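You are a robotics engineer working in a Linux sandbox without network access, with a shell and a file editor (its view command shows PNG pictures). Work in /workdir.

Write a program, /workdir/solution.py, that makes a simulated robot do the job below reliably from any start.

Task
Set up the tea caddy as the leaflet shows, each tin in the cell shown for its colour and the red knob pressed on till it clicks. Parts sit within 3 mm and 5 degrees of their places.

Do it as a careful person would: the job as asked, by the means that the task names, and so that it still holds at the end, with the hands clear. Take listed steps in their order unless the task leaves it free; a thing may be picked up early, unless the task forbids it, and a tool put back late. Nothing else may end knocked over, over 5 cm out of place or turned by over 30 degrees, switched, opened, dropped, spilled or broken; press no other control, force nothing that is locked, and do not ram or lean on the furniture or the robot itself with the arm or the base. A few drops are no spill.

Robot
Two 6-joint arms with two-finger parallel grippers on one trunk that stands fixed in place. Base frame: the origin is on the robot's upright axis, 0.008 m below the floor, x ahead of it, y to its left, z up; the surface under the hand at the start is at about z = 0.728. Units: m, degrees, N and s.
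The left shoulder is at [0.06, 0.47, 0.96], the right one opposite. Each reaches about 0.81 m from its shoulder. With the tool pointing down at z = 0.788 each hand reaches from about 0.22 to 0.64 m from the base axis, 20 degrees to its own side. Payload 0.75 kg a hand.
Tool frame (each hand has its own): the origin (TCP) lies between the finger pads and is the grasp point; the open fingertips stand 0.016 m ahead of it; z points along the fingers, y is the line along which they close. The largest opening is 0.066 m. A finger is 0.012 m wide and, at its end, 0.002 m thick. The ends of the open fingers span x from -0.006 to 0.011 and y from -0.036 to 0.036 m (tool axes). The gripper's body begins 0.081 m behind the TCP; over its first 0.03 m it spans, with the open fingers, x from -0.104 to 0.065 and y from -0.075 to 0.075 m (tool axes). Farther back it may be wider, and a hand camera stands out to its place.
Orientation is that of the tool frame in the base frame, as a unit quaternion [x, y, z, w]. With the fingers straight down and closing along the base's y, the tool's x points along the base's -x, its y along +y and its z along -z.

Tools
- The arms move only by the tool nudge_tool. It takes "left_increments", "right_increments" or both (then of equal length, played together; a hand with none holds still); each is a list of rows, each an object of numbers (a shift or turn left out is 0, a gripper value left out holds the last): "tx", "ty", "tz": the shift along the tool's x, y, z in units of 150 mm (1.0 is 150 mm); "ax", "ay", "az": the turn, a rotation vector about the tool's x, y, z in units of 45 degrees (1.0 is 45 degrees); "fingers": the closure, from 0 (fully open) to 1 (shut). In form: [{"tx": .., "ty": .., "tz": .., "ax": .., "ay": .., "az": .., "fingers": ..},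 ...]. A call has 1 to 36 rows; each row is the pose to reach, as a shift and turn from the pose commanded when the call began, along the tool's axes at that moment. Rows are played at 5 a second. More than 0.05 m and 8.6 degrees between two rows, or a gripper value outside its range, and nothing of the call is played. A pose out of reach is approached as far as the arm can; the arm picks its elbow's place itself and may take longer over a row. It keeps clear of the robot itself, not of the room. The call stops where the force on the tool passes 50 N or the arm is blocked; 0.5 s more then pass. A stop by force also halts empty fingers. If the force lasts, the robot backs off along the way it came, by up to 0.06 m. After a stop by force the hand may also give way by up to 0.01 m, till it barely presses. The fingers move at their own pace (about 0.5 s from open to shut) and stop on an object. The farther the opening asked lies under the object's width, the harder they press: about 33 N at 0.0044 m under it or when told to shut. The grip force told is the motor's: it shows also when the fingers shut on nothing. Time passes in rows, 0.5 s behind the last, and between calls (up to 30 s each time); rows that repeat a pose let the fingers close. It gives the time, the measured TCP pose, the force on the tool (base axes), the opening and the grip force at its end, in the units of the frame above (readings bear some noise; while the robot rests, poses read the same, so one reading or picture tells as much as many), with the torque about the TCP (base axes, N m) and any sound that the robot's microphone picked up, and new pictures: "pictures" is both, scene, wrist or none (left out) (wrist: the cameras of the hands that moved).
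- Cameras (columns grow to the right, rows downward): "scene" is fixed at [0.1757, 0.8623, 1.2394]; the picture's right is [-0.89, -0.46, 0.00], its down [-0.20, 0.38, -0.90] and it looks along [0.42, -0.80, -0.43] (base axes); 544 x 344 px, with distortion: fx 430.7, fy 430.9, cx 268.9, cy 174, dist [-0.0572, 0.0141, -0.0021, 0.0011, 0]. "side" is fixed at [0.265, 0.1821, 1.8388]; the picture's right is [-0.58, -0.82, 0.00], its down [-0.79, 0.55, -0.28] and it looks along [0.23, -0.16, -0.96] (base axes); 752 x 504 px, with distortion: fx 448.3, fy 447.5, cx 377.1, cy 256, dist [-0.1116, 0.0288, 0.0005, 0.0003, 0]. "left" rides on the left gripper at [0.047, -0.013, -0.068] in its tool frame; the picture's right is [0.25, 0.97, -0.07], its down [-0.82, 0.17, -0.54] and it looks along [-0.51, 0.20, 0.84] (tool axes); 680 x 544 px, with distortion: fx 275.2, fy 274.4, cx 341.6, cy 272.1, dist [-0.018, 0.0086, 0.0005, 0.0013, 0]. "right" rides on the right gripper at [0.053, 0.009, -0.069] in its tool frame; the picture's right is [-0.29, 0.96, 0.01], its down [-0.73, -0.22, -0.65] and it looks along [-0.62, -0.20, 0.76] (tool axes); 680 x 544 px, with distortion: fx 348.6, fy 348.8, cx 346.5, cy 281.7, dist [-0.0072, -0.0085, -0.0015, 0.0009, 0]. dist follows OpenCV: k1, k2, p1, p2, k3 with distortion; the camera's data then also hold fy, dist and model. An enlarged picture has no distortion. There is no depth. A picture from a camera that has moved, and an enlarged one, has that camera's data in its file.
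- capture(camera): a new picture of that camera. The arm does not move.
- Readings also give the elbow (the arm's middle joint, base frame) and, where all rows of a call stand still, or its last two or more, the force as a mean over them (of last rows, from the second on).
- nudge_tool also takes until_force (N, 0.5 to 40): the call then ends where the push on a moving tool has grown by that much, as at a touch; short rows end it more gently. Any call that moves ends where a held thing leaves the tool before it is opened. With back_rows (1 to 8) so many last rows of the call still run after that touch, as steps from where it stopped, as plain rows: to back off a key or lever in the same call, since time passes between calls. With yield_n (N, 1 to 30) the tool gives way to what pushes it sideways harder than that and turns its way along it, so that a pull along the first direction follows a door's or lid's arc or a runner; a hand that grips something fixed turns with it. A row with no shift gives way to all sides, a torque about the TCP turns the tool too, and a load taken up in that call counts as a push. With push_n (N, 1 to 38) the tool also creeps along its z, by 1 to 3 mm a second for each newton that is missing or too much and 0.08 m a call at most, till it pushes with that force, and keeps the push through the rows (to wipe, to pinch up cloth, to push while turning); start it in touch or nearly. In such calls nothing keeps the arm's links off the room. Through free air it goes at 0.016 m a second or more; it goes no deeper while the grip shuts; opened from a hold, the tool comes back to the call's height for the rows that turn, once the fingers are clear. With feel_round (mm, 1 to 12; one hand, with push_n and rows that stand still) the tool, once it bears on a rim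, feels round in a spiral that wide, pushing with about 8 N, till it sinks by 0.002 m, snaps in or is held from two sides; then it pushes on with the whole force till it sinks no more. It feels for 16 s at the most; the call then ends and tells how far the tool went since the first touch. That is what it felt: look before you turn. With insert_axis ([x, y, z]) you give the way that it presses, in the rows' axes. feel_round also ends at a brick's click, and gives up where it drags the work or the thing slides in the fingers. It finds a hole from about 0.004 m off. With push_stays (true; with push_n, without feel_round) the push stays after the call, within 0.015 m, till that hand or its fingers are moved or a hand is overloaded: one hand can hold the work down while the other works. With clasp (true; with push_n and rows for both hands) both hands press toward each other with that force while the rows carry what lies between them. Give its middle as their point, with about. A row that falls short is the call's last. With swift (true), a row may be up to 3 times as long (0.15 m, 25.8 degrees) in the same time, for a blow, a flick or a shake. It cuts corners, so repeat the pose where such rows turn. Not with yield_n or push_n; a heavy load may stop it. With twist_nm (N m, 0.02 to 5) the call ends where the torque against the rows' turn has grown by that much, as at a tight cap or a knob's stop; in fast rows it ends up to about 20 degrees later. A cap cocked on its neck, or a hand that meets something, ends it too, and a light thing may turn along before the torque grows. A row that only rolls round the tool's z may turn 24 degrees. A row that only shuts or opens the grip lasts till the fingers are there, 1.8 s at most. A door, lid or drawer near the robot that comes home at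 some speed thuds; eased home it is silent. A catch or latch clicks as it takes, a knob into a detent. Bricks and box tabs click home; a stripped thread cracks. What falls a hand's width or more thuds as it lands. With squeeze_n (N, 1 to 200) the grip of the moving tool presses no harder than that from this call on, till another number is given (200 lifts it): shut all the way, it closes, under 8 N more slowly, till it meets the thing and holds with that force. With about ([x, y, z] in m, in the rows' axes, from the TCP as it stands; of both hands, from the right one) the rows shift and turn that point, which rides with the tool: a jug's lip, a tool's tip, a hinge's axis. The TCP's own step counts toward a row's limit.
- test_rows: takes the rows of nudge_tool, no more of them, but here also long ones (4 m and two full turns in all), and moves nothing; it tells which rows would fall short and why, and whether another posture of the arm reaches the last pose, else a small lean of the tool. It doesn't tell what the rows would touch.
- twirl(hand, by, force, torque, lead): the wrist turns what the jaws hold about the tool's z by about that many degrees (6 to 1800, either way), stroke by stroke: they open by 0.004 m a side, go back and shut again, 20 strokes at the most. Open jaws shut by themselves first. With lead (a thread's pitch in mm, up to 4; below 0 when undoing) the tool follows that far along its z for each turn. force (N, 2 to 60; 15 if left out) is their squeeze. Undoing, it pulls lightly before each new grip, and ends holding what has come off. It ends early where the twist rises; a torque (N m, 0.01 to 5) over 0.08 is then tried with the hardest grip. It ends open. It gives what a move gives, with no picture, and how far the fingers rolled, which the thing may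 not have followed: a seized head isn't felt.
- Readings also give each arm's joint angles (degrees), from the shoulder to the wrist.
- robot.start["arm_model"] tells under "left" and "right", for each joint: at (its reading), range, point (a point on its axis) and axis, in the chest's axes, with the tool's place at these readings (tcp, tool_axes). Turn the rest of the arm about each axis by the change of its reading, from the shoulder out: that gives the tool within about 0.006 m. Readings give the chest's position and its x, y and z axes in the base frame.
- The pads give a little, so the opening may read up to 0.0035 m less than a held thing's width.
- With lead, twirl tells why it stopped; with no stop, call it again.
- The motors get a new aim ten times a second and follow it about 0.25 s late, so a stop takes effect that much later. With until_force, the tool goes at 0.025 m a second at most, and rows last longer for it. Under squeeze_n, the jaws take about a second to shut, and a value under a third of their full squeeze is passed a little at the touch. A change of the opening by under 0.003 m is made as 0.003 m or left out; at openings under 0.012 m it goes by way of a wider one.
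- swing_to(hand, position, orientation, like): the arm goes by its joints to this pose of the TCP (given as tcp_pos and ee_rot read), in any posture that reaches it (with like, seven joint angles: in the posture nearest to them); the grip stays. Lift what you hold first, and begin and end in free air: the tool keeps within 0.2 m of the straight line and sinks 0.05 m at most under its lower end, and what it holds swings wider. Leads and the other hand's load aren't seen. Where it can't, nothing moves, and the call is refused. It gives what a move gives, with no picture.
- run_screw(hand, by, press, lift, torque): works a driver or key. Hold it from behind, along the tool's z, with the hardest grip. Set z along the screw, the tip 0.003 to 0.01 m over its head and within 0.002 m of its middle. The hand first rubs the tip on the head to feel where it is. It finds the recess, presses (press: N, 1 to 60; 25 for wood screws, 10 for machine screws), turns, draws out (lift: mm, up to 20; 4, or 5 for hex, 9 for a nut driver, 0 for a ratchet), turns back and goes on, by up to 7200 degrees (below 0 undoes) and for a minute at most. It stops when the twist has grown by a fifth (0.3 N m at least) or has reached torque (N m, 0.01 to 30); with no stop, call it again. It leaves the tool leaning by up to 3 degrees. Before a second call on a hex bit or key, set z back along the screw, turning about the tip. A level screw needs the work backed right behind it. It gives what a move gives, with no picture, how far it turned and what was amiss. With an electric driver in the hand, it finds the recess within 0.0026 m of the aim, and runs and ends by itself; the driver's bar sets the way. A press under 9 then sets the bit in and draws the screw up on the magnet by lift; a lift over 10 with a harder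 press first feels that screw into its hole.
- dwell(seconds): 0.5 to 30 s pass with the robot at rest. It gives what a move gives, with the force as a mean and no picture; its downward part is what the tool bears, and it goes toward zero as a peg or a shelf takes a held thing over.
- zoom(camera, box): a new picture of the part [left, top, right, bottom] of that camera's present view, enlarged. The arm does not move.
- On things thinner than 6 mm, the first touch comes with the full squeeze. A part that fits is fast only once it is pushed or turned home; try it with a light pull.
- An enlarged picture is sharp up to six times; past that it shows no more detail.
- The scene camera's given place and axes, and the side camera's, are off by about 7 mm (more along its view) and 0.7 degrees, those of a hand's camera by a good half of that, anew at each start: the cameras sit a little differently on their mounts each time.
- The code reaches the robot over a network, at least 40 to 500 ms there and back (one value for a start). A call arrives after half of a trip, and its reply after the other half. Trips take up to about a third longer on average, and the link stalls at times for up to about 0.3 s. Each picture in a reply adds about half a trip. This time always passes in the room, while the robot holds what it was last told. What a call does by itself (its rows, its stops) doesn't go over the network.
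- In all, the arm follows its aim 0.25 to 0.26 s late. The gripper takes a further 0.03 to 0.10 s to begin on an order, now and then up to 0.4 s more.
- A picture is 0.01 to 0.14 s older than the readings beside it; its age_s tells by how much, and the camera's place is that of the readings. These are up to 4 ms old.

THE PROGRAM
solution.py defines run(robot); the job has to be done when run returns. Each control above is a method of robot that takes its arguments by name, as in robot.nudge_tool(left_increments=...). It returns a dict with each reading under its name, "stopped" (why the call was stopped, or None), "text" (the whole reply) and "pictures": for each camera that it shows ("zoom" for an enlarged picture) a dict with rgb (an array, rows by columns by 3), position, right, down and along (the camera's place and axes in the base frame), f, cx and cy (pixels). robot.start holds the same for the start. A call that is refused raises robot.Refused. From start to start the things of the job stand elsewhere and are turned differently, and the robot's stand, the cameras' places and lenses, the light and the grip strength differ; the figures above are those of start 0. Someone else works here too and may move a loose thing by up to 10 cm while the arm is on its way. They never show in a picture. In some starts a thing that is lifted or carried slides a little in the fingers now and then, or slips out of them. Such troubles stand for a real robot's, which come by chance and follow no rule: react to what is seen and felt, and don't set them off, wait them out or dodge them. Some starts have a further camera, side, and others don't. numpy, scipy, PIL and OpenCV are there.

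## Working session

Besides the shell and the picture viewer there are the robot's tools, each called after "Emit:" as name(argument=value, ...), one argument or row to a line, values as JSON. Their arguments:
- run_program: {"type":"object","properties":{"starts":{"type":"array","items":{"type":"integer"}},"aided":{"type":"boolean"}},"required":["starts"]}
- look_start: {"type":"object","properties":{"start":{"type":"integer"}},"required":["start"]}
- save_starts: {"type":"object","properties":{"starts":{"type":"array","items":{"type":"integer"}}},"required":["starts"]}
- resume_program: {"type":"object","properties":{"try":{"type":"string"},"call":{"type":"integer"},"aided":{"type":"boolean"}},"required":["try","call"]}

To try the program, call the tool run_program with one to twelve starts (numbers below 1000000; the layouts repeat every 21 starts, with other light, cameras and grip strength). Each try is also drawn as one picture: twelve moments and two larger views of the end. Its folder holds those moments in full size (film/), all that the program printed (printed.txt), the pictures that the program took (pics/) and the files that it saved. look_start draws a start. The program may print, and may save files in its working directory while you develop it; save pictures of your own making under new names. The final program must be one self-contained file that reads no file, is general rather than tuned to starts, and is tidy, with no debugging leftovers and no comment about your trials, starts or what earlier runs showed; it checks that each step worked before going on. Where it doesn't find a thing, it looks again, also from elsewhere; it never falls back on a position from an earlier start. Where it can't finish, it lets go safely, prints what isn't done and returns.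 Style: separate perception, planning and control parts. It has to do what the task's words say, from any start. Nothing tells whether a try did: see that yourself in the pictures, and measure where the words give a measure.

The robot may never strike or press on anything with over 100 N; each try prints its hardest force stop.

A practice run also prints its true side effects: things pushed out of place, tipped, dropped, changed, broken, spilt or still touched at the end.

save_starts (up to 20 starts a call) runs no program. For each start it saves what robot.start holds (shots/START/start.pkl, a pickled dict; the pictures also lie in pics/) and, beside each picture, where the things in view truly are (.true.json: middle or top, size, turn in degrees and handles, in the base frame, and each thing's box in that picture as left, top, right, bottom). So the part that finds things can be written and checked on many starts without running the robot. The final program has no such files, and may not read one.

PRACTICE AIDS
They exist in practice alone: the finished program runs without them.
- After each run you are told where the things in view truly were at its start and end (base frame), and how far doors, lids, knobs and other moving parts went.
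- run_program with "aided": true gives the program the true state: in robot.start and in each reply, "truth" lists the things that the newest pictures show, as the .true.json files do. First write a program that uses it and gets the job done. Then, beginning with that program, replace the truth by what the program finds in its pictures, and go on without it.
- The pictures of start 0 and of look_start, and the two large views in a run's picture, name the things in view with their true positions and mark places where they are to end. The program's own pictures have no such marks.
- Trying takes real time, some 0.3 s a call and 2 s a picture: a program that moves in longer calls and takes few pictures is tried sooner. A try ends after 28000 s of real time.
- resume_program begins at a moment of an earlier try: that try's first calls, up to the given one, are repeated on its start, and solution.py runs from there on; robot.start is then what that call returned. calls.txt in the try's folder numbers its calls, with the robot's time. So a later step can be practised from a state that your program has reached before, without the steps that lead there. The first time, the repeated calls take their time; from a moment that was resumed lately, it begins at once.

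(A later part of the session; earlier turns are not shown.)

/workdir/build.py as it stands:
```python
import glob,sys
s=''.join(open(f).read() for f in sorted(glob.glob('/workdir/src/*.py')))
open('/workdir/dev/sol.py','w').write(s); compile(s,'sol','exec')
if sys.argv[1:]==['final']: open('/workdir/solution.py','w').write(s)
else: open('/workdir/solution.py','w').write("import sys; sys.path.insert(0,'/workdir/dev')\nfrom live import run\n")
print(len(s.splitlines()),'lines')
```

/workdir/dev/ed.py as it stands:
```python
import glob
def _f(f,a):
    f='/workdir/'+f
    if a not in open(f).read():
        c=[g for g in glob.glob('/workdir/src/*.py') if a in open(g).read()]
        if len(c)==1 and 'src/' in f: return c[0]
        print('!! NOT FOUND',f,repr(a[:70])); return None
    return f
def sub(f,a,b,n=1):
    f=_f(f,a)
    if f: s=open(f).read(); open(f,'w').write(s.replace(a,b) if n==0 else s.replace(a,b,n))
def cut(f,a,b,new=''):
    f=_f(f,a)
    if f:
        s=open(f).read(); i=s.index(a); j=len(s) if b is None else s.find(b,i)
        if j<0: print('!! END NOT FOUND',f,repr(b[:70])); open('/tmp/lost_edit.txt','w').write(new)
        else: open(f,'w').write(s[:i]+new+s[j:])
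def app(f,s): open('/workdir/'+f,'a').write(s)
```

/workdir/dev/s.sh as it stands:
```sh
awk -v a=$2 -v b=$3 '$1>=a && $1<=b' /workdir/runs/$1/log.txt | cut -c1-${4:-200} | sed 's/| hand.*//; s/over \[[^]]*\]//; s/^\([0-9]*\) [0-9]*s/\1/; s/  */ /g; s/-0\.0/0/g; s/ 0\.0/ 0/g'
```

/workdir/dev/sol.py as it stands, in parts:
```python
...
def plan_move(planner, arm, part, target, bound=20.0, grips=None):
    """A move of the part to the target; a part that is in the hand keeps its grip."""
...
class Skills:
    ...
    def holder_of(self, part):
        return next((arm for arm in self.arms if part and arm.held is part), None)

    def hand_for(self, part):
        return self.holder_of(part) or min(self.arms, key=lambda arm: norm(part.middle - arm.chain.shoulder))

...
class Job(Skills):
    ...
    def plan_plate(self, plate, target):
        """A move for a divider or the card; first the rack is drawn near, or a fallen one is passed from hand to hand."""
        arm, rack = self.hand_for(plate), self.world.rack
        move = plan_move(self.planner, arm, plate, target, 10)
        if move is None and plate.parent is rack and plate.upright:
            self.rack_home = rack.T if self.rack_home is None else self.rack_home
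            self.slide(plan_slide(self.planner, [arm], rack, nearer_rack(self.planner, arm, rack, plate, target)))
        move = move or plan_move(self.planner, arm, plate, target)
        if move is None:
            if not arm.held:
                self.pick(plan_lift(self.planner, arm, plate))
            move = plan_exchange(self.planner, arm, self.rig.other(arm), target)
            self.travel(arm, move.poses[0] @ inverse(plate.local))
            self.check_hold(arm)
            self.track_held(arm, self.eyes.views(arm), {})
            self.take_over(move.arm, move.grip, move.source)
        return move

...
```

```bash
cd /workdir && sed -i "s|    f='/workdir/'+f$|    f='/workdir/'+(f if '.' in f else 'src/'+f+'.py')|" dev/ed.py && PYTHONPATH=. python3 /tmp/e.py && python3 build.py && cp bak/solution_036.py solution.py
cd dev; (python3 t61.py 213 > /tmp/a.txt &  python3 t61.py 0 >/tmp/b.txt; wait; cat /tmp/a.txt /tmp/b.txt)
```

```text
2877 lines
short divider 2 ['-25:b(1.8)t(3.9)l2.7 6s', '12:t(1.5)r0.1 1s', '25:t(1.2)r0.1 1s', '-12:b(1.8)t(3.9)l2.7 7s', '-12:b(1.8)t(3.9)l2.7 7s']
short divider 96 ['-6:l1.4 0s', '6:l0.0 0s', '6:l0.1 0s', '-25:l0.2 0s', '-25:l0.5 0s']
short divider 28 ['-12:l6.0 0s', '-6:l5.5 0s', '12:l4.4 0s', '-25:b(1.8)t(1.3)l0.1 4s', '-12:l6.0 0s']
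long divider 32 ['-6:l0.8 0s', '25:b(1.8)t(1.0)l0.0 4s', '-12:b(1.8)t(1.0)l0.0 4s', '6:l0.0 0s', '-12:l7.9 0s']
card 38 ['-6:l0.1 0s', '-25:l0.1 0s', '25:b(1.4)t(0.1)l0.0 2s', '12:l0.1 0s', '25:l0.1 0s']
short divider 80 ['-25:l2.2 0s', '12:l2.1 0s', '25:l2.1 0s', '-12:l2.2 0s', '-12:l2.1 0s']
short divider 104 ['-6:l0.0 0s', '6:l0.1 0s', '6:l0.1 0s', '-25:b(1.8)t(0.6)l0.0 5s', '-25:t(4.9)r3.5 5s']
short divider 104 ['-12:l2.1 0s', '-6:l1.8 0s', '12:l2.2 0s', '-25:l2.1 0s', '-12:l2.2 0s']
long divider 46 ['-6:l0.2 0s', '25:t(1.3)r0.0 1s', '-12:t(7.2)r2.5 4s', '6:l0.1 0s', '-12:l0.2 0s']
card 38 ['-6:l0.0 0s', '-25:l0.1 0s', '25:b(1.4)t(0.1)l0.0 2s', '12:l0.1 0s', '25:l0.0 0s']
```

```bash
cd /workdir && cat > /tmp/e.py <<'E'
from dev.ed import *
sub('k_job','''        arm, rack = self.hand_for(plate), self.world.rack
        move = plan_move(self.planner, arm, plate, target, 10)''','''        if self.holder_of(plate) and self.planner.variety > 1:
            self.pass_on(plate, target)
        arm, rack = self.hand_for(plate), self.world.rack
        move = plan_move(self.planner, arm, plate, target, 10)''')
E
PYTHONPATH=. python3 /tmp/e.py && echo '{}' > dev/plan.json && python3 build.py
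```

```text
2879 lines
```

Emit:
run_program(
  starts=[232,233,234,235,237,238,239,241,242,244,247,249],
  aided=true,
)

```text
start 232: the program ran to its end; ended at 1336 s after 861 calls; force stops 0; side effects: none; picture: runs/039_start232/film.png
truly, at the start (base frame, m): tea caddy middle [0.593, 0.037, 0.805], turned -91.0 degrees; short divider middle [0.523, 0.42, 0.754], turned -117.0 degrees; short divider middle [0.561, 0.4, 0.754], turned -117.0 degrees; short divider middle [0.599, 0.381, 0.754], turned -117.0 degrees; long divider middle [0.637, 0.362, 0.754], turned -117.0 degrees; tea menu card middle [0.674, 0.342, 0.791], turned -117.0 degrees; assam tea tin middle [0.357, -0.154, 0.767], turned -141.0 degrees; green tea tin middle [0.743, -0.331, 0.767], turned -86.0 degrees; chamomile tea tin middle [0.618, -0.352, 0.767], turned -73.0 degrees; mint tea tin middle [0.415, -0.393, 0.767], turned -149.0 degrees; rooibos tea tin middle [0.672, -0.25, 0.767], turned -117.0 degrees; berry tea tin middle [0.578, -0.204, 0.767], turned -79.0 degrees; jasmine tea tin middle [0.587, -0.277, 0.767], turned -167.0 degrees; chai tea tin middle [0.717, -0.165, 0.767], turned -96.0 degrees; caddy handle middle [0.435, 0.049, 0.747], turned 11.0 degrees; handle knob middle [0.492, -0.157, 0.733], turned -127.0 degrees
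truly, at the end (base frame, m): tea caddy middle [0.288, 0.024, 0.805], turned -90.0 degrees; short divider middle [0.281, -0.045, 0.754], turned 0.0 degrees; short divider middle [0.281, 0.025, 0.754], turned 180.0 degrees; short divider middle [0.282, 0.094, 0.754], turned 0.0 degrees; long divider middle [0.282, 0.025, 0.754], turned 90.0 degrees; tea menu card middle [0.362, 0.023, 0.815], turned -90.0 degrees; assam tea tin middle [0.247, 0.128, 0.775], turned -140.0 degrees; green tea tin middle [0.248, 0.059, 0.775], turned -11.0 degrees; chamomile tea tin middle [0.248, -0.008, 0.775], turned -29.0 degrees; mint tea tin middle [0.246, -0.079, 0.775], turned 151.0 degrees; rooibos tea tin middle [0.317, 0.128, 0.775], turned -72.0 degrees; berry tea tin middle [0.316, 0.06, 0.775], turned -109.0 degrees; jasmine tea tin middle [0.317, -0.011, 0.775], turned -152.0 degrees; chai tea tin middle [0.317, -0.078, 0.775], turned 39.0 degrees; caddy handle middle [0.28, 0.021, 0.864], turned 0.0 degrees; handle knob middle [0.281, 0.194, 0.864], turned 0.0 degrees
DONE 857 JUDGE n=16 worst yellow tin 1.9 tinbelief 0.6

start 233: the program ran to its end; ended at 1438 s after 958 calls; force stops 0; side effects: none; picture: runs/039_start233/film.png
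truly, at the start (base frame, m): tea caddy middle [0.6, 0.033, 0.803], turned -107.0 degrees; short divider middle [0.471, 0.421, 0.753], turned -105.0 degrees; short divider middle [0.511, 0.411, 0.753], turned -105.0 degrees; short divider middle [0.55, 0.4, 0.753], turned -105.0 degrees; long divider middle [0.589, 0.389, 0.753], turned -105.0 degrees; tea menu card middle [0.628, 0.378, 0.789], turned -105.0 degrees; assam tea tin middle [0.53, -0.171, 0.766], turned -107.0 degrees; green tea tin middle [0.571, -0.383, 0.766], turned -109.0 degrees; chamomile tea tin middle [0.439, -0.347, 0.766], turned -49.0 degrees; mint tea tin middle [0.726, -0.233, 0.766], turned -131.0 degrees; rooibos tea tin middle [0.747, -0.349, 0.766], turned -117.0 degrees; berry tea tin middle [0.631, -0.163, 0.766], turned -63.0 degrees; jasmine tea tin middle [0.437, -0.26, 0.766], turned -119.0 degrees; chai tea tin middle [0.557, -0.261, 0.766], turned -82.0 degrees; caddy handle middle [0.446, 0.045, 0.747], turned 176.0 degrees; handle knob middle [0.414, -0.19, 0.733], turned -103.0 degrees
truly, at the end (base frame, m): tea caddy middle [0.294, 0.018, 0.802], turned -90.0 degrees; short divider middle [0.289, -0.048, 0.753], turned 0.0 degrees; short divider middle [0.289, 0.018, 0.753], turned 180.0 degrees; short divider middle [0.289, 0.084, 0.753], turned 180.0 degrees; long divider middle [0.289, 0.018, 0.753], turned 90.0 degrees; tea menu card middle [0.366, 0.017, 0.812], turned -90.0 degrees; assam tea tin middle [0.257, 0.118, 0.774], turned -76.0 degrees; green tea tin middle [0.256, 0.052, 0.774], turned -63.0 degrees; chamomile tea tin middle [0.257, -0.015, 0.774], turned -18.0 degrees; mint tea tin middle [0.257, -0.081, 0.774], turned 125.0 degrees; rooibos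 tea tin middle [0.321, 0.117, 0.774], turned -87.0 degrees; berry tea tin middle [0.323, 0.05, 0.774], turned -62.0 degrees; jasmine tea tin middle [0.323, -0.015, 0.774], turned -131.0 degrees; chai tea tin middle [0.322, -0.083, 0.774], turned 159.0 degrees; caddy handle middle [0.288, 0.014, 0.859], turned -180.0 degrees; handle knob middle [0.287, 0.18, 0.859], turned -180.0 degrees
252  caddy unseen. track<track_held<align<insert<sl| 779  rod has swivelled in the fingers. track_held<align<lead_through<th| DONE 954 JUDGE n=16 worst black tin 2.0 tinbelief 1.1

start 234: the program ran to its end; ended at 1075 s after 780 calls; force stops 0; side effects: none; picture: runs/039_start234/film.png
truly, at the start (base frame, m): tea caddy middle [0.598, 0.059, 0.79], turned -105.0 degrees; short divider middle [0.495, 0.379, 0.745], turned -82.0 degrees; short divider middle [0.533, 0.378, 0.745], turned -82.0 degrees; short divider middle [0.568, 0.4, 0.745], turned -82.0 degrees; long divider middle [0.607, 0.388, 0.745], turned -82.0 degrees; tea menu card middle [0.644, 0.393, 0.778], turned -82.0 degrees; assam tea tin middle [0.612, -0.118, 0.757], turned -117.0 degrees; green tea tin middle [0.391, -0.284, 0.757], turned -118.0 degrees; chamomile tea tin middle [0.484, -0.338, 0.757], turned -111.0 degrees; mint tea tin middle [0.523, -0.252, 0.757], turned -150.0 degrees; rooibos tea tin middle [0.471, -0.094, 0.757], turned -99.0 degrees; berry tea tin middle [0.613, -0.269, 0.757], turned -126.0 degrees; jasmine tea tin middle [0.637, -0.378, 0.757], turned -136.0 degrees; chai tea tin middle [0.344, -0.161, 0.757], turned -119.0 degrees; caddy handle middle [0.463, 0.111, 0.739], turned -7.0 degrees; handle knob middle [0.434, -0.161, 0.727], turned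 -106.0 degrees
truly, at the end (base frame, m): tea caddy middle [0.301, 0.022, 0.79], turned -90.0 degrees; short divider middle [0.295, -0.039, 0.745], turned 0.0 degrees; short divider middle [0.295, 0.021, 0.745], turned 0.0 degrees; short divider middle [0.295, 0.082, 0.745], turned 180.0 degrees; long divider middle [0.295, 0.022, 0.745], turned -90.0 degrees; tea menu card middle [0.365, 0.022, 0.799], turned -90.0 degrees; assam tea tin middle [0.266, 0.114, 0.764], turned -85.0 degrees; green tea tin middle [0.266, 0.051, 0.764], turned -102.0 degrees; chamomile tea tin middle [0.265, -0.009, 0.764], turned -81.0 degrees; mint tea tin middle [0.264, -0.07, 0.764], turned 135.0 degrees; rooibos tea tin middle [0.325, 0.114, 0.764], turned -174.0 degrees; berry tea tin middle [0.326, 0.052, 0.764], turned -115.0 degrees; jasmine tea tin middle [0.325, -0.009, 0.764], turned -121.0 degrees; chai tea tin middle [0.326, -0.07, 0.764], turned 102.0 degrees; caddy handle middle [0.295, 0.018, 0.842], turned 0.0 degrees; handle knob middle [0.295, 0.171, 0.842], turned 0.0 degrees
187 DROP play<follow<travel<hover<fetch<s| DONE 776 JUDGE n=16 worst red tin 1.7 tinbelief 1.0

start 235: the program ran to its end; ended at 1175 s after 812 calls; force stops 0; side effects: none; picture: runs/039_start235/film.png
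truly, at the start (base frame, m): tea caddy middle [0.621, 0.12, 0.812], turned -84.0 degrees; short divider middle [0.428, 0.393, 0.761], turned -72.0 degrees; short divider middle [0.467, 0.406, 0.761], turned -72.0 degrees; short divider middle [0.507, 0.419, 0.761], turned -72.0 degrees; long divider middle [0.547, 0.432, 0.761], turned -72.0 degrees; tea menu card middle [0.587, 0.445, 0.799], turned -72.0 degrees; assam tea tin middle [0.576, -0.214, 0.774], turned -131.0 degrees; green tea tin middle [0.718, -0.124, 0.774], turned -73.0 degrees; chamomile tea tin middle [0.652, -0.342, 0.774], turned -43.0 degrees; mint tea tin middle [0.612, -0.104, 0.774], turned -100.0 degrees; rooibos tea tin middle [0.672, -0.252, 0.774], turned -87.0 degrees; berry tea tin middle [0.494, -0.327, 0.774], turned -74.0 degrees; jasmine tea tin middle [0.423, -0.168, 0.774], turned -101.0 degrees; chai tea tin middle [0.751, -0.238, 0.774], turned -110.0 degrees; caddy handle middle [0.478, 0.102, 0.755], turned -1.0 degrees; handle knob middle [0.366, 0.022, 0.741], turned -112.0 degrees
truly, at the end (base frame, m): tea caddy middle [0.305, 0.023, 0.812], turned -90.0 degrees; short divider middle [0.298, -0.045, 0.761], turned 180.0 degrees; short divider middle [0.299, 0.023, 0.761], turned 0.0 degrees; short divider middle [0.299, 0.091, 0.761], turned 180.0 degrees; long divider middle [0.298, 0.023, 0.761], turned 90.0 degrees; tea menu card middle [0.378, 0.023, 0.822], turned -90.0 degrees; assam tea tin middle [0.264, 0.125, 0.783], turned -101.0 degrees; green tea tin middle [0.265, 0.059, 0.783], turned -107.0 degrees; chamomile tea tin middle [0.266, -0.01, 0.783], turned 2.0 degrees; mint tea tin middle [0.263, -0.078, 0.783], turned 155.0 degrees; rooibos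 tea tin middle [0.334, 0.125, 0.783], turned -57.0 degrees; berry tea tin middle [0.334, 0.056, 0.783], turned 121.0 degrees; jasmine tea tin middle [0.333, -0.011, 0.783], turned -115.0 degrees; chai tea tin middle [0.331, -0.078, 0.783], turned 41.0 degrees; caddy handle middle [0.299, 0.02, 0.87], turned 0.0 degrees; handle knob middle [0.3, 0.19, 0.87], turned 0.0 degrees
279 DROP play<follow<move_by<withdraw<fet| DONE 808 JUDGE n=16 worst rod 9.2 tinbelief 0.9

start 237: the program ran to its end; ended at 1221 s after 867 calls; force stops 0; side effects: none; picture: runs/039_start237/film.png
truly, at the start (base frame, m): tea caddy middle [0.565, -0.02, 0.805], turned -99.0 degrees; short divider middle [0.404, 0.379, 0.759], turned -117.0 degrees; short divider middle [0.439, 0.362, 0.759], turned -117.0 degrees; short divider middle [0.473, 0.344, 0.759], turned -117.0 degrees; long divider middle [0.508, 0.327, 0.759], turned -117.0 degrees; tea menu card middle [0.542, 0.31, 0.793], turned -117.0 degrees; assam tea tin middle [0.347, -0.175, 0.771], turned -133.0 degrees; green tea tin middle [0.63, -0.3, 0.771], turned -49.0 degrees; chamomile tea tin middle [0.712, -0.195, 0.771], turned -31.0 degrees; mint tea tin middle [0.525, -0.331, 0.771], turned -112.0 degrees; rooibos tea tin middle [0.649, -0.236, 0.771], turned -80.0 degrees; berry tea tin middle [0.613, -0.376, 0.771], turned -86.0 degrees; jasmine tea tin middle [0.454, -0.314, 0.771], turned -98.0 degrees; chai tea tin middle [0.724, -0.335, 0.771], turned -79.0 degrees; caddy handle middle [0.432, 0.038, 0.753], turned -7.0 degrees; handle knob middle [0.398, -0.194, 0.74], turned -94.0 degrees
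truly, at the end (base frame, m): tea caddy middle [0.287, 0.021, 0.805], turned -89.0 degrees; short divider middle [0.282, -0.042, 0.759], turned 1.0 degrees; short divider middle [0.282, 0.021, 0.759], turned -179.0 degrees; short divider middle [0.281, 0.084, 0.759], turned 1.0 degrees; tea menu card middle [0.357, 0.022, 0.814], turned -89.0 degrees; assam tea tin middle [0.249, 0.115, 0.778], turned 63.0 degrees; green tea tin middle [0.251, 0.051, 0.778], turned -18.0 degrees; chamomile tea tin middle [0.252, -0.01, 0.778], turned 103.0 degrees; mint tea tin middle [0.25, -0.074, 0.778], turned -168.0 degrees; rooibos tea tin middle [0.311, 0.114, 0.778], turned -97.0 degrees; berry tea tin middle [0.313, 0.053, 0.778], turned -71.0 degrees; jasmine tea tin middle [0.314, -0.009, 0.778], turned -86.0 degrees; chai tea tin middle [0.313, -0.072, 0.778], turned -140.0 degrees; caddy handle middle [0.281, 0.017, 0.859], turned 1.0 degrees; handle knob middle [0.279, 0.174, 0.859], turned 1.0 degrees; divider rack middle [0.459, 0.328, 0.743], turned -118.0 degrees
249  long divider has swivelled in the fingers. track_held<align<insert<slot_in| 585 DROP play<follow<move_by<withdraw<fet| 638 DROP play<follow<travel<hover<fetch<t| DONE 863 JUDGE n=16 worst card 2.0 tinbelief 0.7

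start 238: the program ran to its end; ended at 1156 s after 826 calls; force stops 0; side effects: none; picture: runs/039_start238/film.png
truly, at the start (base frame, m): tea caddy middle [0.582, 0.062, 0.786], turned -76.0 degrees; short divider middle [0.405, 0.376, 0.741], turned -101.0 degrees; short divider middle [0.441, 0.369, 0.741], turned -101.0 degrees; short divider middle [0.477, 0.358, 0.741], turned -102.0 degrees; long divider middle [0.514, 0.354, 0.741], turned -101.0 degrees; tea menu card middle [0.55, 0.347, 0.774], turned -101.0 degrees; assam tea tin middle [0.546, -0.196, 0.752], turned -123.0 degrees; green tea tin middle [0.58, -0.391, 0.752], turned -59.0 degrees; chamomile tea tin middle [0.682, -0.277, 0.752], turned -85.0 degrees; mint tea tin middle [0.638, -0.408, 0.752], turned -60.0 degrees; rooibos tea tin middle [0.585, -0.303, 0.752], turned -97.0 degrees; berry tea tin middle [0.365, -0.263, 0.752], turned -41.0 degrees; jasmine tea tin middle [0.633, -0.198, 0.752], turned -125.0 degrees; chai tea tin middle [0.493, -0.287, 0.752], turned -93.0 degrees; caddy handle middle [0.405, 0.023, 0.735], turned 176.0 degrees; handle knob middle [0.428, -0.155, 0.723], turned -73.0 degrees
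truly, at the end (base frame, m): tea caddy middle [0.277, 0.021, 0.786], turned -90.0 degrees; short divider middle [0.271, -0.04, 0.741], turned -180.0 degrees; short divider middle [0.272, 0.021, 0.741], turned 0.0 degrees; short divider middle [0.271, 0.081, 0.741], turned -180.0 degrees; long divider middle [0.271, 0.021, 0.741], turned -90.0 degrees; tea menu card middle [0.34, 0.02, 0.794], turned -90.0 degrees; assam tea tin middle [0.24, 0.111, 0.76], turned -32.0 degrees; green tea tin middle [0.241, 0.05, 0.76], turned -29.0 degrees; chamomile tea tin middle [0.242, -0.01, 0.76], turned 170.0 degrees; mint tea tin middle [0.242, -0.069, 0.76], turned -105.0 degrees; rooibos tea tin middle [0.301, 0.111, 0.76], turned -97.0 degrees; berry tea tin middle [0.3, 0.052, 0.76], turned -87.0 degrees; jasmine tea tin middle [0.303, -0.009, 0.76], turned -109.0 degrees; chai tea tin middle [0.302, -0.068, 0.76], turned -78.0 degrees; caddy handle middle [0.271, 0.017, 0.837], turned -180.0 degrees; handle knob middle [0.27, 0.168, 0.837], turned 0.0 degrees
736  knob has swivelled in the fingers. track_held<slip_on<fit_knob| 743  knob unseen. track<track_held<align<fit_knob| 748  knob unseen. track<track_held<align<fit_knob| 764  knob lies another way round. size_up<reach_for<pick<fetch<fit| DONE 822 JUDGE n=16 worst card 2.1 tinbelief 0.4

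start 239: the program ran to its end; ended at 1074 s after 780 calls; force stops 0; side effects: none; picture: runs/039_start239/film.png
truly, at the start (base frame, m): tea caddy middle [0.622, 0.097, 0.792], turned -103.0 degrees; short divider middle [0.49, 0.427, 0.742], turned -106.0 degrees; short divider middle [0.53, 0.42, 0.742], turned -106.0 degrees; short divider middle [0.57, 0.409, 0.742], turned -106.0 degrees; long divider middle [0.609, 0.397, 0.742], turned -106.0 degrees; tea menu card middle [0.648, 0.386, 0.779], turned -106.0 degrees; assam tea tin middle [0.635, -0.176, 0.755], turned -114.0 degrees; green tea tin middle [0.561, -0.371, 0.755], turned -126.0 degrees; chamomile tea tin middle [0.431, -0.365, 0.755], turned -81.0 degrees; mint tea tin middle [0.434, -0.249, 0.755], turned -101.0 degrees; rooibos tea tin middle [0.725, -0.151, 0.755], turned -72.0 degrees; berry tea tin middle [0.737, -0.247, 0.755], turned -76.0 degrees; jasmine tea tin middle [0.549, -0.249, 0.755], turned -123.0 degrees; chai tea tin middle [0.624, -0.247, 0.755], turned -89.0 degrees; caddy handle middle [0.468, 0.136, 0.736], turned 177.0 degrees; handle knob middle [0.57, -0.154, 0.722], turned -85.0 degrees
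truly, at the end (base frame, m): tea caddy middle [0.305, 0.021, 0.792], turned -90.0 degrees; short divider middle [0.3, -0.046, 0.742], turned 0.0 degrees; short divider middle [0.298, 0.021, 0.742], turned -180.0 degrees; short divider middle [0.298, 0.087, 0.742], turned -180.0 degrees; long divider middle [0.299, 0.02, 0.742], turned 90.0 degrees; tea menu card middle [0.376, 0.02, 0.801], turned -89.0 degrees; assam tea tin middle [0.265, 0.12, 0.763], turned -85.0 degrees; green tea tin middle [0.266, 0.053, 0.763], turned -96.0 degrees; chamomile tea tin middle [0.267, -0.012, 0.763], turned -50.0 degrees; mint tea tin middle [0.267, -0.079, 0.763], turned -176.0 degrees; rooibos tea tin middle [0.332, 0.121, 0.763], turned 17.0 degrees; berry tea tin middle [0.332, 0.055, 0.763], turned -76.0 degrees; jasmine tea tin middle [0.333, -0.013, 0.763], turned -122.0 degrees; chai tea tin middle [0.332, -0.078, 0.763], turned 167.0 degrees; caddy handle middle [0.298, 0.017, 0.849], turned -180.0 degrees; handle knob middle [0.297, 0.183, 0.849], turned 0.0 degrees
DONE 776 JUDGE n=16 worst knob 1.9 tinbelief 0.6

start 241: the program ran to its end; ended at 1255 s after 738 calls; force stops 0; side effects: none; picture: runs/039_start241/film.png
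truly, at the start (base frame, m): tea caddy middle [0.558, 0.011, 0.8], turned -119.0 degrees; short divider middle [0.395, 0.334, 0.752], turned -83.0 degrees; short divider middle [0.434, 0.339, 0.752], turned -83.0 degrees; short divider middle [0.472, 0.344, 0.752], turned -83.0 degrees; long divider middle [0.511, 0.349, 0.752], turned -83.0 degrees; tea menu card middle [0.55, 0.354, 0.787], turned -83.0 degrees; assam tea tin middle [0.67, -0.401, 0.765], turned -102.0 degrees; green tea tin middle [0.499, -0.416, 0.765], turned -111.0 degrees; chamomile tea tin middle [0.515, -0.206, 0.765], turned -66.0 degrees; mint tea tin middle [0.392, -0.436, 0.765], turned -91.0 degrees; rooibos tea tin middle [0.341, -0.201, 0.765], turned -129.0 degrees; berry tea tin middle [0.509, -0.309, 0.765], turned -57.0 degrees; jasmine tea tin middle [0.656, -0.235, 0.765], turned -112.0 degrees; chai tea tin middle [0.601, -0.322, 0.765], turned -68.0 degrees; caddy handle middle [0.412, 0.067, 0.746], turned 164.0 degrees; handle knob middle [0.423, -0.188, 0.733], turned -114.0 degrees
truly, at the end (base frame, m): tea caddy middle [0.276, 0.022, 0.8], turned -91.0 degrees; short divider middle [0.27, -0.041, 0.752], turned 179.0 degrees; short divider middle [0.271, 0.022, 0.752], turned -1.0 degrees; short divider middle [0.271, 0.086, 0.752], turned 179.0 degrees; long divider middle [0.27, 0.023, 0.752], turned -91.0 degrees; tea menu card middle [0.344, 0.022, 0.808], turned -91.0 degrees; assam tea tin middle [0.239, 0.117, 0.772], turned -42.0 degrees; green tea tin middle [0.239, 0.055, 0.772], turned -67.0 degrees; chamomile tea tin middle [0.238, -0.008, 0.772], turned -52.0 degrees; mint tea tin middle [0.239, -0.072, 0.772], turned -137.0 degrees; rooibos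 tea tin middle [0.303, 0.117, 0.772], turned -174.0 degrees; berry tea tin middle [0.302, 0.052, 0.772], turned 137.0 degrees; jasmine tea tin middle [0.302, -0.009, 0.772], turned -82.0 degrees; chai tea tin middle [0.302, -0.072, 0.772], turned -174.0 degrees; caddy handle middle [0.27, 0.019, 0.854], turned 179.0 degrees; handle knob middle [0.271, 0.178, 0.854], turned 179.0 degrees
DONE 734 JUDGE n=16 worst purple tin 1.8 tinbelief 0.7

start 242: the program ran to its end; ended at 1348 s after 868 calls; force stops 0; side effects: none; picture: runs/039_start242/film.png
truly, at the start (base frame, m): tea caddy middle [0.617, 0.07, 0.802], turned -84.0 degrees; short divider middle [0.451, 0.394, 0.751], turned -63.0 degrees; short divider middle [0.488, 0.413, 0.751], turned -63.0 degrees; short divider middle [0.526, 0.433, 0.751], turned -63.0 degrees; long divider middle [0.564, 0.452, 0.751], turned -63.0 degrees; tea menu card middle [0.601, 0.472, 0.788], turned -63.0 degrees; assam tea tin middle [0.447, -0.298, 0.764], turned -131.0 degrees; green tea tin middle [0.653, -0.339, 0.764], turned -111.0 degrees; chamomile tea tin middle [0.753, -0.227, 0.764], turned -58.0 degrees; mint tea tin middle [0.379, -0.19, 0.764], turned -98.0 degrees; rooibos tea tin middle [0.585, -0.221, 0.764], turned -52.0 degrees; berry tea tin middle [0.693, -0.133, 0.764], turned -88.0 degrees; jasmine tea tin middle [0.662, -0.246, 0.764], turned -100.0 degrees; chai tea tin middle [0.544, -0.128, 0.764], turned -79.0 degrees; caddy handle middle [0.43, 0.054, 0.744], turned -159.0 degrees; handle knob middle [0.464, -0.196, 0.73], turned -116.0 degrees
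truly, at the end (base frame, m): tea caddy middle [0.277, 0.02, 0.802], turned -90.0 degrees; short divider middle [0.27, -0.049, 0.751], turned 180.0 degrees; short divider middle [0.271, 0.019, 0.751], turned 0.0 degrees; short divider middle [0.272, 0.088, 0.751], turned 180.0 degrees; long divider middle [0.271, 0.019, 0.751], turned 90.0 degrees; tea menu card middle [0.352, 0.018, 0.812], turned -90.0 degrees; assam tea tin middle [0.237, 0.123, 0.772], turned -85.0 degrees; green tea tin middle [0.236, 0.054, 0.772], turned 10.0 degrees; chamomile tea tin middle [0.237, -0.014, 0.772], turned -10.0 degrees; mint tea tin middle [0.237, -0.085, 0.772], turned 171.0 degrees; rooibos tea tin middle [0.305, 0.122, 0.772], turned -35.0 degrees; berry tea tin middle [0.307, 0.055, 0.772], turned -87.0 degrees; jasmine tea tin middle [0.306, -0.015, 0.772], turned -70.0 degrees; chai tea tin middle [0.305, -0.084, 0.772], turned 72.0 degrees; caddy handle middle [0.27, 0.016, 0.861], turned 180.0 degrees; handle knob middle [0.271, 0.188, 0.861], turned 0.0 degrees
547 DROP play<follow<move_by<withdraw<fet| DONE 864 JUDGE n=16 worst knob 4.3 tinbelief 1.3

start 244: the program ran to its end; ended at 1225 s after 840 calls; force stops 0; side effects: none; picture: runs/039_start244/film.png
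truly, at the start (base frame, m): tea caddy middle [0.585, -0.05, 0.79], turned -116.0 degrees; short divider middle [0.475, 0.318, 0.741], turned -104.0 degrees; short divider middle [0.514, 0.308, 0.741], turned -104.0 degrees; short divider middle [0.553, 0.299, 0.741], turned -104.0 degrees; long divider middle [0.592, 0.289, 0.741], turned -104.0 degrees; tea menu card middle [0.631, 0.279, 0.776], turned -104.0 degrees; assam tea tin middle [0.52, -0.409, 0.753], turned -142.0 degrees; green tea tin middle [0.703, -0.281, 0.753], turned -81.0 degrees; chamomile tea tin middle [0.344, -0.242, 0.753], turned -92.0 degrees; mint tea tin middle [0.636, -0.251, 0.753], turned -83.0 degrees; rooibos tea tin middle [0.537, -0.326, 0.753], turned -81.0 degrees; berry tea tin middle [0.396, -0.426, 0.753], turned -92.0 degrees; jasmine tea tin middle [0.596, -0.451, 0.753], turned -107.0 degrees; chai tea tin middle [0.698, -0.354, 0.753], turned -107.0 degrees; caddy handle middle [0.452, 0.005, 0.735], turned 165.0 degrees; handle knob middle [0.543, -0.263, 0.721], turned -74.0 degrees
truly, at the end (base frame, m): tea caddy middle [0.291, 0.022, 0.79], turned -90.0 degrees; short divider middle [0.285, -0.043, 0.741], turned 0.0 degrees; short divider middle [0.285, 0.022, 0.741], turned 0.0 degrees; short divider middle [0.285, 0.088, 0.741], turned 180.0 degrees; long divider middle [0.285, 0.022, 0.741], turned -90.0 degrees; tea menu card middle [0.361, 0.022, 0.799], turned -90.0 degrees; assam tea tin middle [0.252, 0.12, 0.761], turned -98.0 degrees; green tea tin middle [0.253, 0.055, 0.761], turned 54.0 degrees; chamomile tea tin middle [0.253, -0.011, 0.761], turned -92.0 degrees; mint tea tin middle [0.252, -0.076, 0.761], turned -158.0 degrees; rooibos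 tea tin middle [0.317, 0.12, 0.761], turned -21.0 degrees; berry tea tin middle [0.318, 0.055, 0.761], turned 103.0 degrees; jasmine tea tin middle [0.319, -0.01, 0.761], turned -76.0 degrees; chai tea tin middle [0.318, -0.077, 0.761], turned 88.0 degrees; caddy handle middle [0.284, 0.019, 0.845], turned 180.0 degrees; handle knob middle [0.285, 0.182, 0.845], turned 0.0 degrees
43 something is in the left hand's way. settle<reach_for<carry<bring_cad| DONE 836 JUDGE n=16 worst white tin 1.6 tinbelief 0.7

start 247: the program ran to its end; ended at 1149 s after 792 calls; force stops 0; side effects: none; picture: runs/039_start247/film.png
truly, at the start (base frame, m): tea caddy middle [0.585, -0.062, 0.791], turned -90.0 degrees; short divider middle [0.463, 0.266, 0.745], turned -64.0 degrees; short divider middle [0.497, 0.283, 0.745], turned -64.0 degrees; short divider middle [0.531, 0.299, 0.745], turned -64.0 degrees; long divider middle [0.565, 0.316, 0.745], turned -64.0 degrees; tea menu card middle [0.599, 0.332, 0.779], turned -64.0 degrees; assam tea tin middle [0.646, -0.398, 0.757], turned -117.0 degrees; green tea tin middle [0.582, -0.486, 0.757], turned -105.0 degrees; chamomile tea tin middle [0.587, -0.285, 0.757], turned -49.0 degrees; mint tea tin middle [0.49, -0.381, 0.757], turned -105.0 degrees; rooibos tea tin middle [0.709, -0.152, 0.757], turned -83.0 degrees; berry tea tin middle [0.412, -0.367, 0.757], turned -34.0 degrees; jasmine tea tin middle [0.33, -0.331, 0.757], turned -134.0 degrees; chai tea tin middle [0.387, -0.436, 0.757], turned -53.0 degrees; caddy handle middle [0.439, -0.052, 0.739], turned 1.0 degrees; handle knob middle [0.445, -0.286, 0.727], turned -79.0 degrees
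truly, at the end (base frame, m): tea caddy middle [0.292, 0.026, 0.791], turned -90.0 degrees; short divider middle [0.287, -0.035, 0.745], turned -180.0 degrees; short divider middle [0.286, 0.026, 0.745], turned 0.0 degrees; short divider middle [0.286, 0.088, 0.745], turned -180.0 degrees; long divider middle [0.287, 0.026, 0.745], turned 90.0 degrees; tea menu card middle [0.358, 0.026, 0.799], turned -90.0 degrees; assam tea tin middle [0.254, 0.118, 0.764], turned -58.0 degrees; green tea tin middle [0.255, 0.057, 0.764], turned -61.0 degrees; chamomile tea tin middle [0.256, -0.004, 0.764], turned -19.0 degrees; mint tea tin middle [0.257, -0.066, 0.764], turned -165.0 degrees; rooibos tea tin middle [0.317, 0.119, 0.764], turned -68.0 degrees; berry tea tin middle [0.318, 0.057, 0.764], turned -80.0 degrees; jasmine tea tin middle [0.318, -0.004, 0.764], turned -73.0 degrees; chai tea tin middle [0.318, -0.066, 0.764], turned -143.0 degrees; caddy handle middle [0.286, 0.023, 0.843], turned 0.0 degrees; handle knob middle [0.285, 0.176, 0.843], turned 0.0 degrees
293  orange tin unseen. track<size_up<reach_for<pick<fet| DONE 788 JUDGE n=16 worst red tin 1.6 tinbelief 1.1

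start 249: the program ran to its end; ended at 1007 s after 636 calls; force stops 0; side effects: none; picture: runs/039_start249/film.png
truly, at the start (base frame, m): tea caddy middle [0.575, 0.031, 0.793], turned -91.0 degrees; short divider middle [0.505, 0.352, 0.744], turned -85.0 degrees; short divider middle [0.544, 0.356, 0.744], turned -85.0 degrees; short divider middle [0.584, 0.359, 0.744], turned -85.0 degrees; long divider middle [0.624, 0.357, 0.744], turned -86.0 degrees; tea menu card middle [0.664, 0.365, 0.78], turned -85.0 degrees; assam tea tin middle [0.682, -0.363, 0.757], turned -132.0 degrees; green tea tin middle [0.437, -0.389, 0.757], turned -142.0 degrees; chamomile tea tin middle [0.709, -0.188, 0.757], turned -34.0 degrees; mint tea tin middle [0.634, -0.217, 0.757], turned -97.0 degrees; rooibos tea tin middle [0.51, -0.365, 0.757], turned -86.0 degrees; berry tea tin middle [0.496, -0.253, 0.757], turned -66.0 degrees; jasmine tea tin middle [0.335, -0.244, 0.757], turned -120.0 degrees; chai tea tin middle [0.611, -0.333, 0.757], turned -72.0 degrees; caddy handle middle [0.424, 0.015, 0.738], turned -173.0 degrees; handle knob middle [0.306, -0.024, 0.725], turned -73.0 degrees
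truly, at the end (base frame, m): tea caddy middle [0.289, 0.016, 0.793], turned -90.0 degrees; short divider middle [0.283, -0.048, 0.744], turned 180.0 degrees; short divider middle [0.283, 0.016, 0.744], turned 0.0 degrees; short divider middle [0.283, 0.081, 0.744], turned 180.0 degrees; long divider middle [0.283, 0.016, 0.744], turned -90.0 degrees; tea menu card middle [0.572, 0.179, 0.717], turned -90.0 degrees; assam tea tin middle [0.682, -0.363, 0.757], turned -132.0 degrees; green tea tin middle [0.437, -0.389, 0.757], turned -142.0 degrees; chamomile tea tin middle [0.709, -0.188, 0.757], turned -34.0 degrees; mint tea tin middle [0.634, -0.217, 0.757], turned -97.0 degrees; rooibos tea tin middle [0.51, -0.365, 0.757], turned -86.0 degrees; berry tea tin middle [0.496, -0.253, 0.757], turned -66.0 degrees; jasmine tea tin middle [0.335, -0.244, 0.757], turned -120.0 degrees; chai tea tin middle [0.611, -0.333, 0.757], turned -72.0 degrees; caddy handle middle [0.424, 0.015, 0.738], turned -173.0 degrees; handle knob middle [0.494, -0.5, 0.725], turned -133.0 degrees
113  caddy unseen. track<track_held<align<insert<sl| 269 something is in the left hand's way. settle<reach_for<pick<fetch<slot| 334  left hand can't reach its place. line<settle<reach_for<pick<fetch| 423  card doesn't go in. insert<slot_in| 498  card doesn't go in. insert<slot_in| 530 something is in the left hand's way. settle<insert<slot_in| 539 something is in the left hand's way. settle<insert<slot_in| 550 something is in the left hand's way. settle<insert<slot_in| 574 something is in the right hand's way. settle<insert<slot_in| 583 something is in the right hand's way. settle<insert<slot_in| 594 something is in the right hand's way. settle<insert<slot_in| 619 something is in the left hand's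 way. settle<insert<slot_in| GAVE UP JUDGE n=5 worst short divider 0.4
```

```bash
cd /workdir && cp bak/solution_036.py solution.py; grep JUDGE runs/039_start235/log.txt runs/039_start242/log.txt | grep -E "rod|knob"; bash dev/s.sh 039_start249 322 425 190
```

```text
runs/039_start235/log.txt:808 1174s JUDGE rod true [-9.2 0.4 -0.8] belief [0.0 0.0 0.0]
runs/039_start235/log.txt:808 1174s JUDGE knob true [-8.1 -0.1 -0.9] belief [0.0 0.0 0.0]
runs/039_start242/log.txt:864 1347s JUDGE rod true [-4.1 -0.8 0.1] belief [0.0 0.0 0.0]
runs/039_start242/log.txt:864 1347s JUDGE knob true [-4.2 -0.8 0.1] belief [0.0 0.0 0.0]
322 . settle l 2 [608.8 393.8 740.6] w 29.8 F [4.3 -0.7 -2.4]
323 . settle l 2 [608.4 393.9 740.8] w 29.8 F [3.6 -1.0 -2.1]
324 . settle l 2 [609.7 394.6 742.6] w 29.8 F [3.5 -0.2 -2.4]
325 . settle l 2 [611.3 394.0 744.9] w 29.8 F [3.8 -1.4 -0.5]
325 settle 5 [0.4 -0.5 0.8] [0.2 -0.1 0]
325 TAKE left rack
326 . grip l 2 [611.3 394.2 744.9] w 11.5 F [3.9 -0.2 -0.1]
327 . slide l 14 [573.9 401.5 745.0] w 11.5 F [5.9 -0.6 -0.2]
328 . ease l 2 [573.9 401.6 745.0] w 11.5 F [1.7 1.3 0.2]
328 LET_GO left
329 . grip l 2 [572.7 401.6 744.7] w 30.4 F [-1.2 0.8 -0.2]
331 . move_by l 7 [573.9 401.5 791.1] w 30.4 F [-0.3 0.6 -2.0]
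332 fit slide | rack 218 0.94 [0.1 0.6 -0.2 0 0.1 0.1] 
333 . travel l 20 [636.0 369.9 878.0] w 12.4 F [-3.3 -0.8 1.0]
334 fit size_up | card 62 0.81 [-0.2 -1.2 0.1 -3.3 0 0.1] 
334 PRINT 334 Trouble: the left hand can't reach its place. line<settle<reach_for<pick<fetch
334 RECOVER card
334 REVIEW card
335 . travel r 24 [336.0 -335.6 1071.1] w 65.7 F [2.8 1.5 0.9]
335 WATCH left
336 . travel l 7 [583.1 457.7 1014.4] w 66.0 F [7.1 0 1.7]
337 WATCH left
338 . travel l 8 [524.6 349.7 1007.3] w 66.0 F [4.8 -2.3 0.3]
339 WATCH left
340 . travel l 14 [564.6 261.8 993.9] w 66.0 F [-4.8 4.2 -1.0]
341 gone [] of 1
341 found card [634.8 369.9 721.0] [-2.7 2.3 -85.7]
341 SLOT_IN card
342 . travel l 20 [638.0 378.2 876.8] w 13.0 F [0.7 0 1.5]
343 fit size_up | card 65 0.68 [0.2 0.2 0 -0.5 0 -0.3] 
343 fit size_up | card 66 0.72 [11.4 0.6 -4.8 -0.8 1.6 0.1] 
344 . settle l 3 [641.2 375.5 871.0] w 13.0 F [-8.9 0.1 -0.7]
345 . settle l 2 [642.2 374.4 872.2] w 13.0 F [-8.4 -0.5 -1.4]
346 . settle l 2 [643.1 374.0 873.5] w 13.0 F [6.9 0.8 -0.5]
346 settle 3 [1.0 0.8 -1.6] [0.2 0 -0.3]
347 . settle l 8 [642.2 372.3 834.9] w 13.0 F [1.2 -0.1 0.4]
347 settle 1 [0.1 -0.9 -0.2] [0.3 0.2 0.2]
348 fit reach_for | card 79 0.67 [0.1 -0.1 -0.1 0 0 0] 
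348 fit reach_for | card 79 0.67 [0.3 -0.3 -0.6 -0.1 0.1 0] 
348 settle 0 [0.3 -0.5 0.2] [0.2 0.2 0.2]
348 TAKE left card
349 . grip l 2 [642.4 372.7 834.8] w 4.3 F [4.8 1.3 8.3]
350 . move_by l 7 [641.7 373.7 869.7] w 4.3 F [0.3 -0.9 -5.5]
351 . travel l 18 [366.5 18.7 924.0] w 4.3 F [3.6 -4.4 -4.3]
351 WATCH right
352 . travel r 17 [225.7 -95.1 927.3] w 65.7 F [-0.1 1.3 2.1]
355 fit track_held | caddy 399 0.63 [-0.1 -0.2 0 0 0 0.1] | card 146 0.63 [-1.3 1.9 1.8 1.2 0 0] 
355 fit track_held | caddy 398 0.63 [-0.1 -0.4 0.1 0 0 0.1] | card 148 0.63 [-1.5 1.9 2.1 1.2 -0.1 0] 
356 . settle l 7 [369.0 15.8 891.4] w 4.3 F [0.5 -0.2 3.1]
356 settle 1 [-0.1 0.1 2.0] [0 -0.1 0]
359 fit track_held | caddy 412 0.71 [-0.2 -0.2 0 0 0 0.1] | card 187 0.74 [-0.2 -1.0 0.2 -0.5 -0.2 -0.2] 
360 . settle l 3 [370.6 14.2 891.2] w 4.3 F [-0.5 1.9 11.4]
361 . settle l 3 [370.8 14.1 891.1] w 4.3 F [0.0 3.0 11.1]
362 . settle l 3 [370.8 14.0 891.1] w 4.3 F [-1.2 3.6 13.7]
363 . settle l 3 [370.9 14.0 891.2] w 4.3 F [-0.7 2.8 15.0]
364 . settle l 3 [370.9 13.9 891.2] w 4.3 F [-1.0 4.4 15.1]
365 . settle l 3 [371.0 13.8 891.1] w 4.3 F [-1.2 4.6 16.6]
365 settle 6 [2.6 -2.9 6.5] [-0.4 -0.8 -0.1]
366 . feed l 2 [370.9 13.8 891.1] w 4.3 F [-1.0 2.0 16.1]
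367 . feed l 2 [370.8 13.7 891.1] w 4.3 F [-1.8 3.0 14.5]
368 . feed l 2 [370.1 14.0 891.0] w 4.3 F [-1.7 2.8 14.1]
369 . feed l 2 [370.3 13.9 891.0] w 4.3 F [-1.5 4.4 18.5]
369 feed 4 [1.9 -2.9 34.2]
370 . settle l 2 [370.2 13.9 891.0] w 4.3 F [1.4 0.6 17.1]
371 . settle l 2 [369.9 13.0 891.0] w 4.3 F [-2.4 5.7 12.2]
372 . settle l 2 [369.9 13.1 891.1] w 4.3 F [0.1 1.9 15.1]
373 . settle l 2 [369.8 13.1 891.0] w 4.3 F [0.9 0.7 15.0]
374 . settle l 2 [369.4 13.2 890.9] w 4.3 F [2.5 -2.8 15.7]
375 . settle l 2 [369.1 13.3 891.0] w 4.3 F [0.7 -2.7 14.5]
375 settle 6 [0.9 -3.0 1.8] [-0.4 -0.5 0.1]
378 fit track_held | caddy 438 0.72 [0.1 0.4 0 0 0 0] | card 183 0.74 [-0.7 -0.3 0.3 -0.2 0.3 -0.2] 
379 . settle l 3 [369.7 13.3 890.6] w 4.3 F [0.1 2.6 20.2]
380 . settle l 3 [370.2 13.1 890.5] w 4.3 F [0.1 1.6 21.6]
381 . settle l 3 [370.5 13.3 890.7] w 4.3 F [-0.5 1.0 24.9]
382 . settle l 3 [370.6 13.3 890.7] w 4.3 F [-0.3 2.3 25.8]
383 . settle l 3 [370.6 13.3 890.7] w 4.3 F [-0.8 1.6 26.8]
384 . settle l 3 [370.5 13.3 890.7] w 4.3 F [0.0 -0.1 25.1]
384 settle 6 [2.0 -3.0 6.3] [-0.5 -0.7 -0.1]
385 . feed l 2 [370.5 13.3 890.7] w 4.3 F [1.5 -1.9 28.0]
386 . feed l 2 [370.3 13.3 890.7] w 4.3 F [-0.1 1.2 25.2]
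387 . feed l 2 [369.9 13.1 890.4] w 4.3 F [0.3 -1.2 26.3]
388 . feed l 2 [369.9 13.1 890.4] w 4.3 F [1.1 -0.7 30.5]
388 feed 4 [1.8 -3.4 33.8]
389 . settle l 2 [370.3 12.8 890.4] w 4.3 F [-3.2 3.5 19.1]
390 . settle l 2 [370.5 12.9 890.4] w 4.3 F [-4.8 5.9 20.7]
391 . settle l 2 [368.1 14.1 890.4] w 4.3 F [3.6 -6.1 11.6]
391 settle 3 [-0.8 -1.1 1.4] [-0.1 -0.1 0.2]
394 fit track_held | caddy 428 0.70 [-0.1 -0.2 0 0 0 0] | card 181 0.73 [-0.2 0.1 0.2 0 -0.1 -0.1] 
394 fit track_held | caddy 430 0.69 [-0.1 -0.2 0 0 0 0] | card 176 0.70 [-0.1 0 0.7 0.1 0 -0.1] 
395 . settle l 3 [368.8 14.2 890.5] w 4.3 F [-1.5 1.6 25.0]
396 . settle l 3 [369.5 13.9 890.8] w 4.3 F [-3.3 5.7 22.9]
397 . settle l 3 [371.4 13.8 890.4] w 4.3 F [-3.1 3.4 22.5]
398 . settle l 3 [371.6 13.9 890.3] w 4.3 F [0.2 2.7 29.6]
399 . settle l 3 [371.4 13.8 890.3] w 4.3 F [2.2 0.3 29.3]
400 . settle l 3 [371.2 13.8 890.3] w 4.3 F [2.2 1.1 28.2]
400 settle 6 [3.1 -2.2 6.1] [-0.5 -0.6 0]
401 . feed l 2 [370.1 13.8 890.5] w 4.3 F [-0.6 2.5 28.4]
402 . feed l 2 [369.8 13.7 890.5] w 4.3 F [1.1 -0.9 24.7]
403 . feed l 2 [369.8 13.7 890.4] w 4.3 F [1.8 -0.4 25.6]
404 . feed l 2 [369.7 13.7 890.5] w 4.3 F [1.7 -2.3 27.0]
404 feed 4 [1.3 -2.2 34.1]
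405 . settle l 2 [369.9 13.4 890.5] w 4.3 F [-2.0 3.4 20.3]
406 . settle l 2 [369.8 13.6 890.4] w 4.3 F [3.3 -3.4 25.4]
407 . settle l 2 [369.7 13.6 890.4] w 4.3 F [1.0 -2.6 27.2]
408 . settle l 2 [369.6 13.6 890.4] w 4.3 F [-0.8 -1.9 26.6]
409 . settle l 2 [369.6 13.7 890.4] w 4.3 F [-1.2 -1.4 26.4]
410 . settle l 2 [369.6 13.7 890.4] w 4.3 F [0.2 -1.2 26.0]
410 settle 6 [1.0 -1.9 1.7] [-0.2 -0.4 0.2]
413 fit track_held | caddy 426 0.69 [0.1 0.3 0 0 0 0] | card 182 0.74 [-0.4 -0.7 0.2 -0.4 0.2 0.1] 
413 fit track_held | caddy 431 0.69 [0.1 0.3 0.1 0 0 0] | card 184 0.73 [-0.4 -0.8 0.4 -0.4 0.2 0.1] 
414 . settle l 3 [369.7 13.7 890.2] w 4.3 F [2.8 0.2 29.7]
415 . settle l 3 [369.7 13.7 890.2] w 4.3 F [1.9 1.2 29.7]
416 . settle l 3 [369.7 13.6 890.2] w 4.3 F [2.4 -0.2 29.5]
417 . settle l 3 [369.3 13.7 890.2] w 4.3 F [2.2 -1.1 30.7]
418 . settle l 3 [369.1 13.6 890.2] w 4.3 F [-0.6 -1.9 25.9]
419 . settle l 3 [369.3 13.6 890.2] w 4.3 F [-0.7 0.5 30.2]
419 settle 6 [0.9 -2.2 6.1] [-0.4 -0.5 0.3]
420 . feed l 2 [369.8 13.4 890.1] w 4.3 F [-2.6 1.7 22.3]
421 . feed l 2 [369.2 13.5 890.1] w 4.3 F [2.7 -2.5 25.0]
422 . feed l 2 [369.1 13.5 890.2] w 4.3 F [-0.1 -2.2 24.7]
423 . feed l 2 [369.1 13.7 890.0] w 4.3 F [2.8 -2.8 27.6]
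423 feed 4 [0.5 -1.4 33.8]
423 PRINT 423 Trouble: the card doesn't go in. insert<slot_in
423 RECOVER card
424 . move_by l 6 [362.5 26.0 894.0] w 4.3 F [1.3 -0.1 -3.8]
424 SLOT_IN card
425 . travel l 3 [364.1 25.9 899.1] w 4.3 F [-0.4 0.6 -4.0]
425 WATCH right
```

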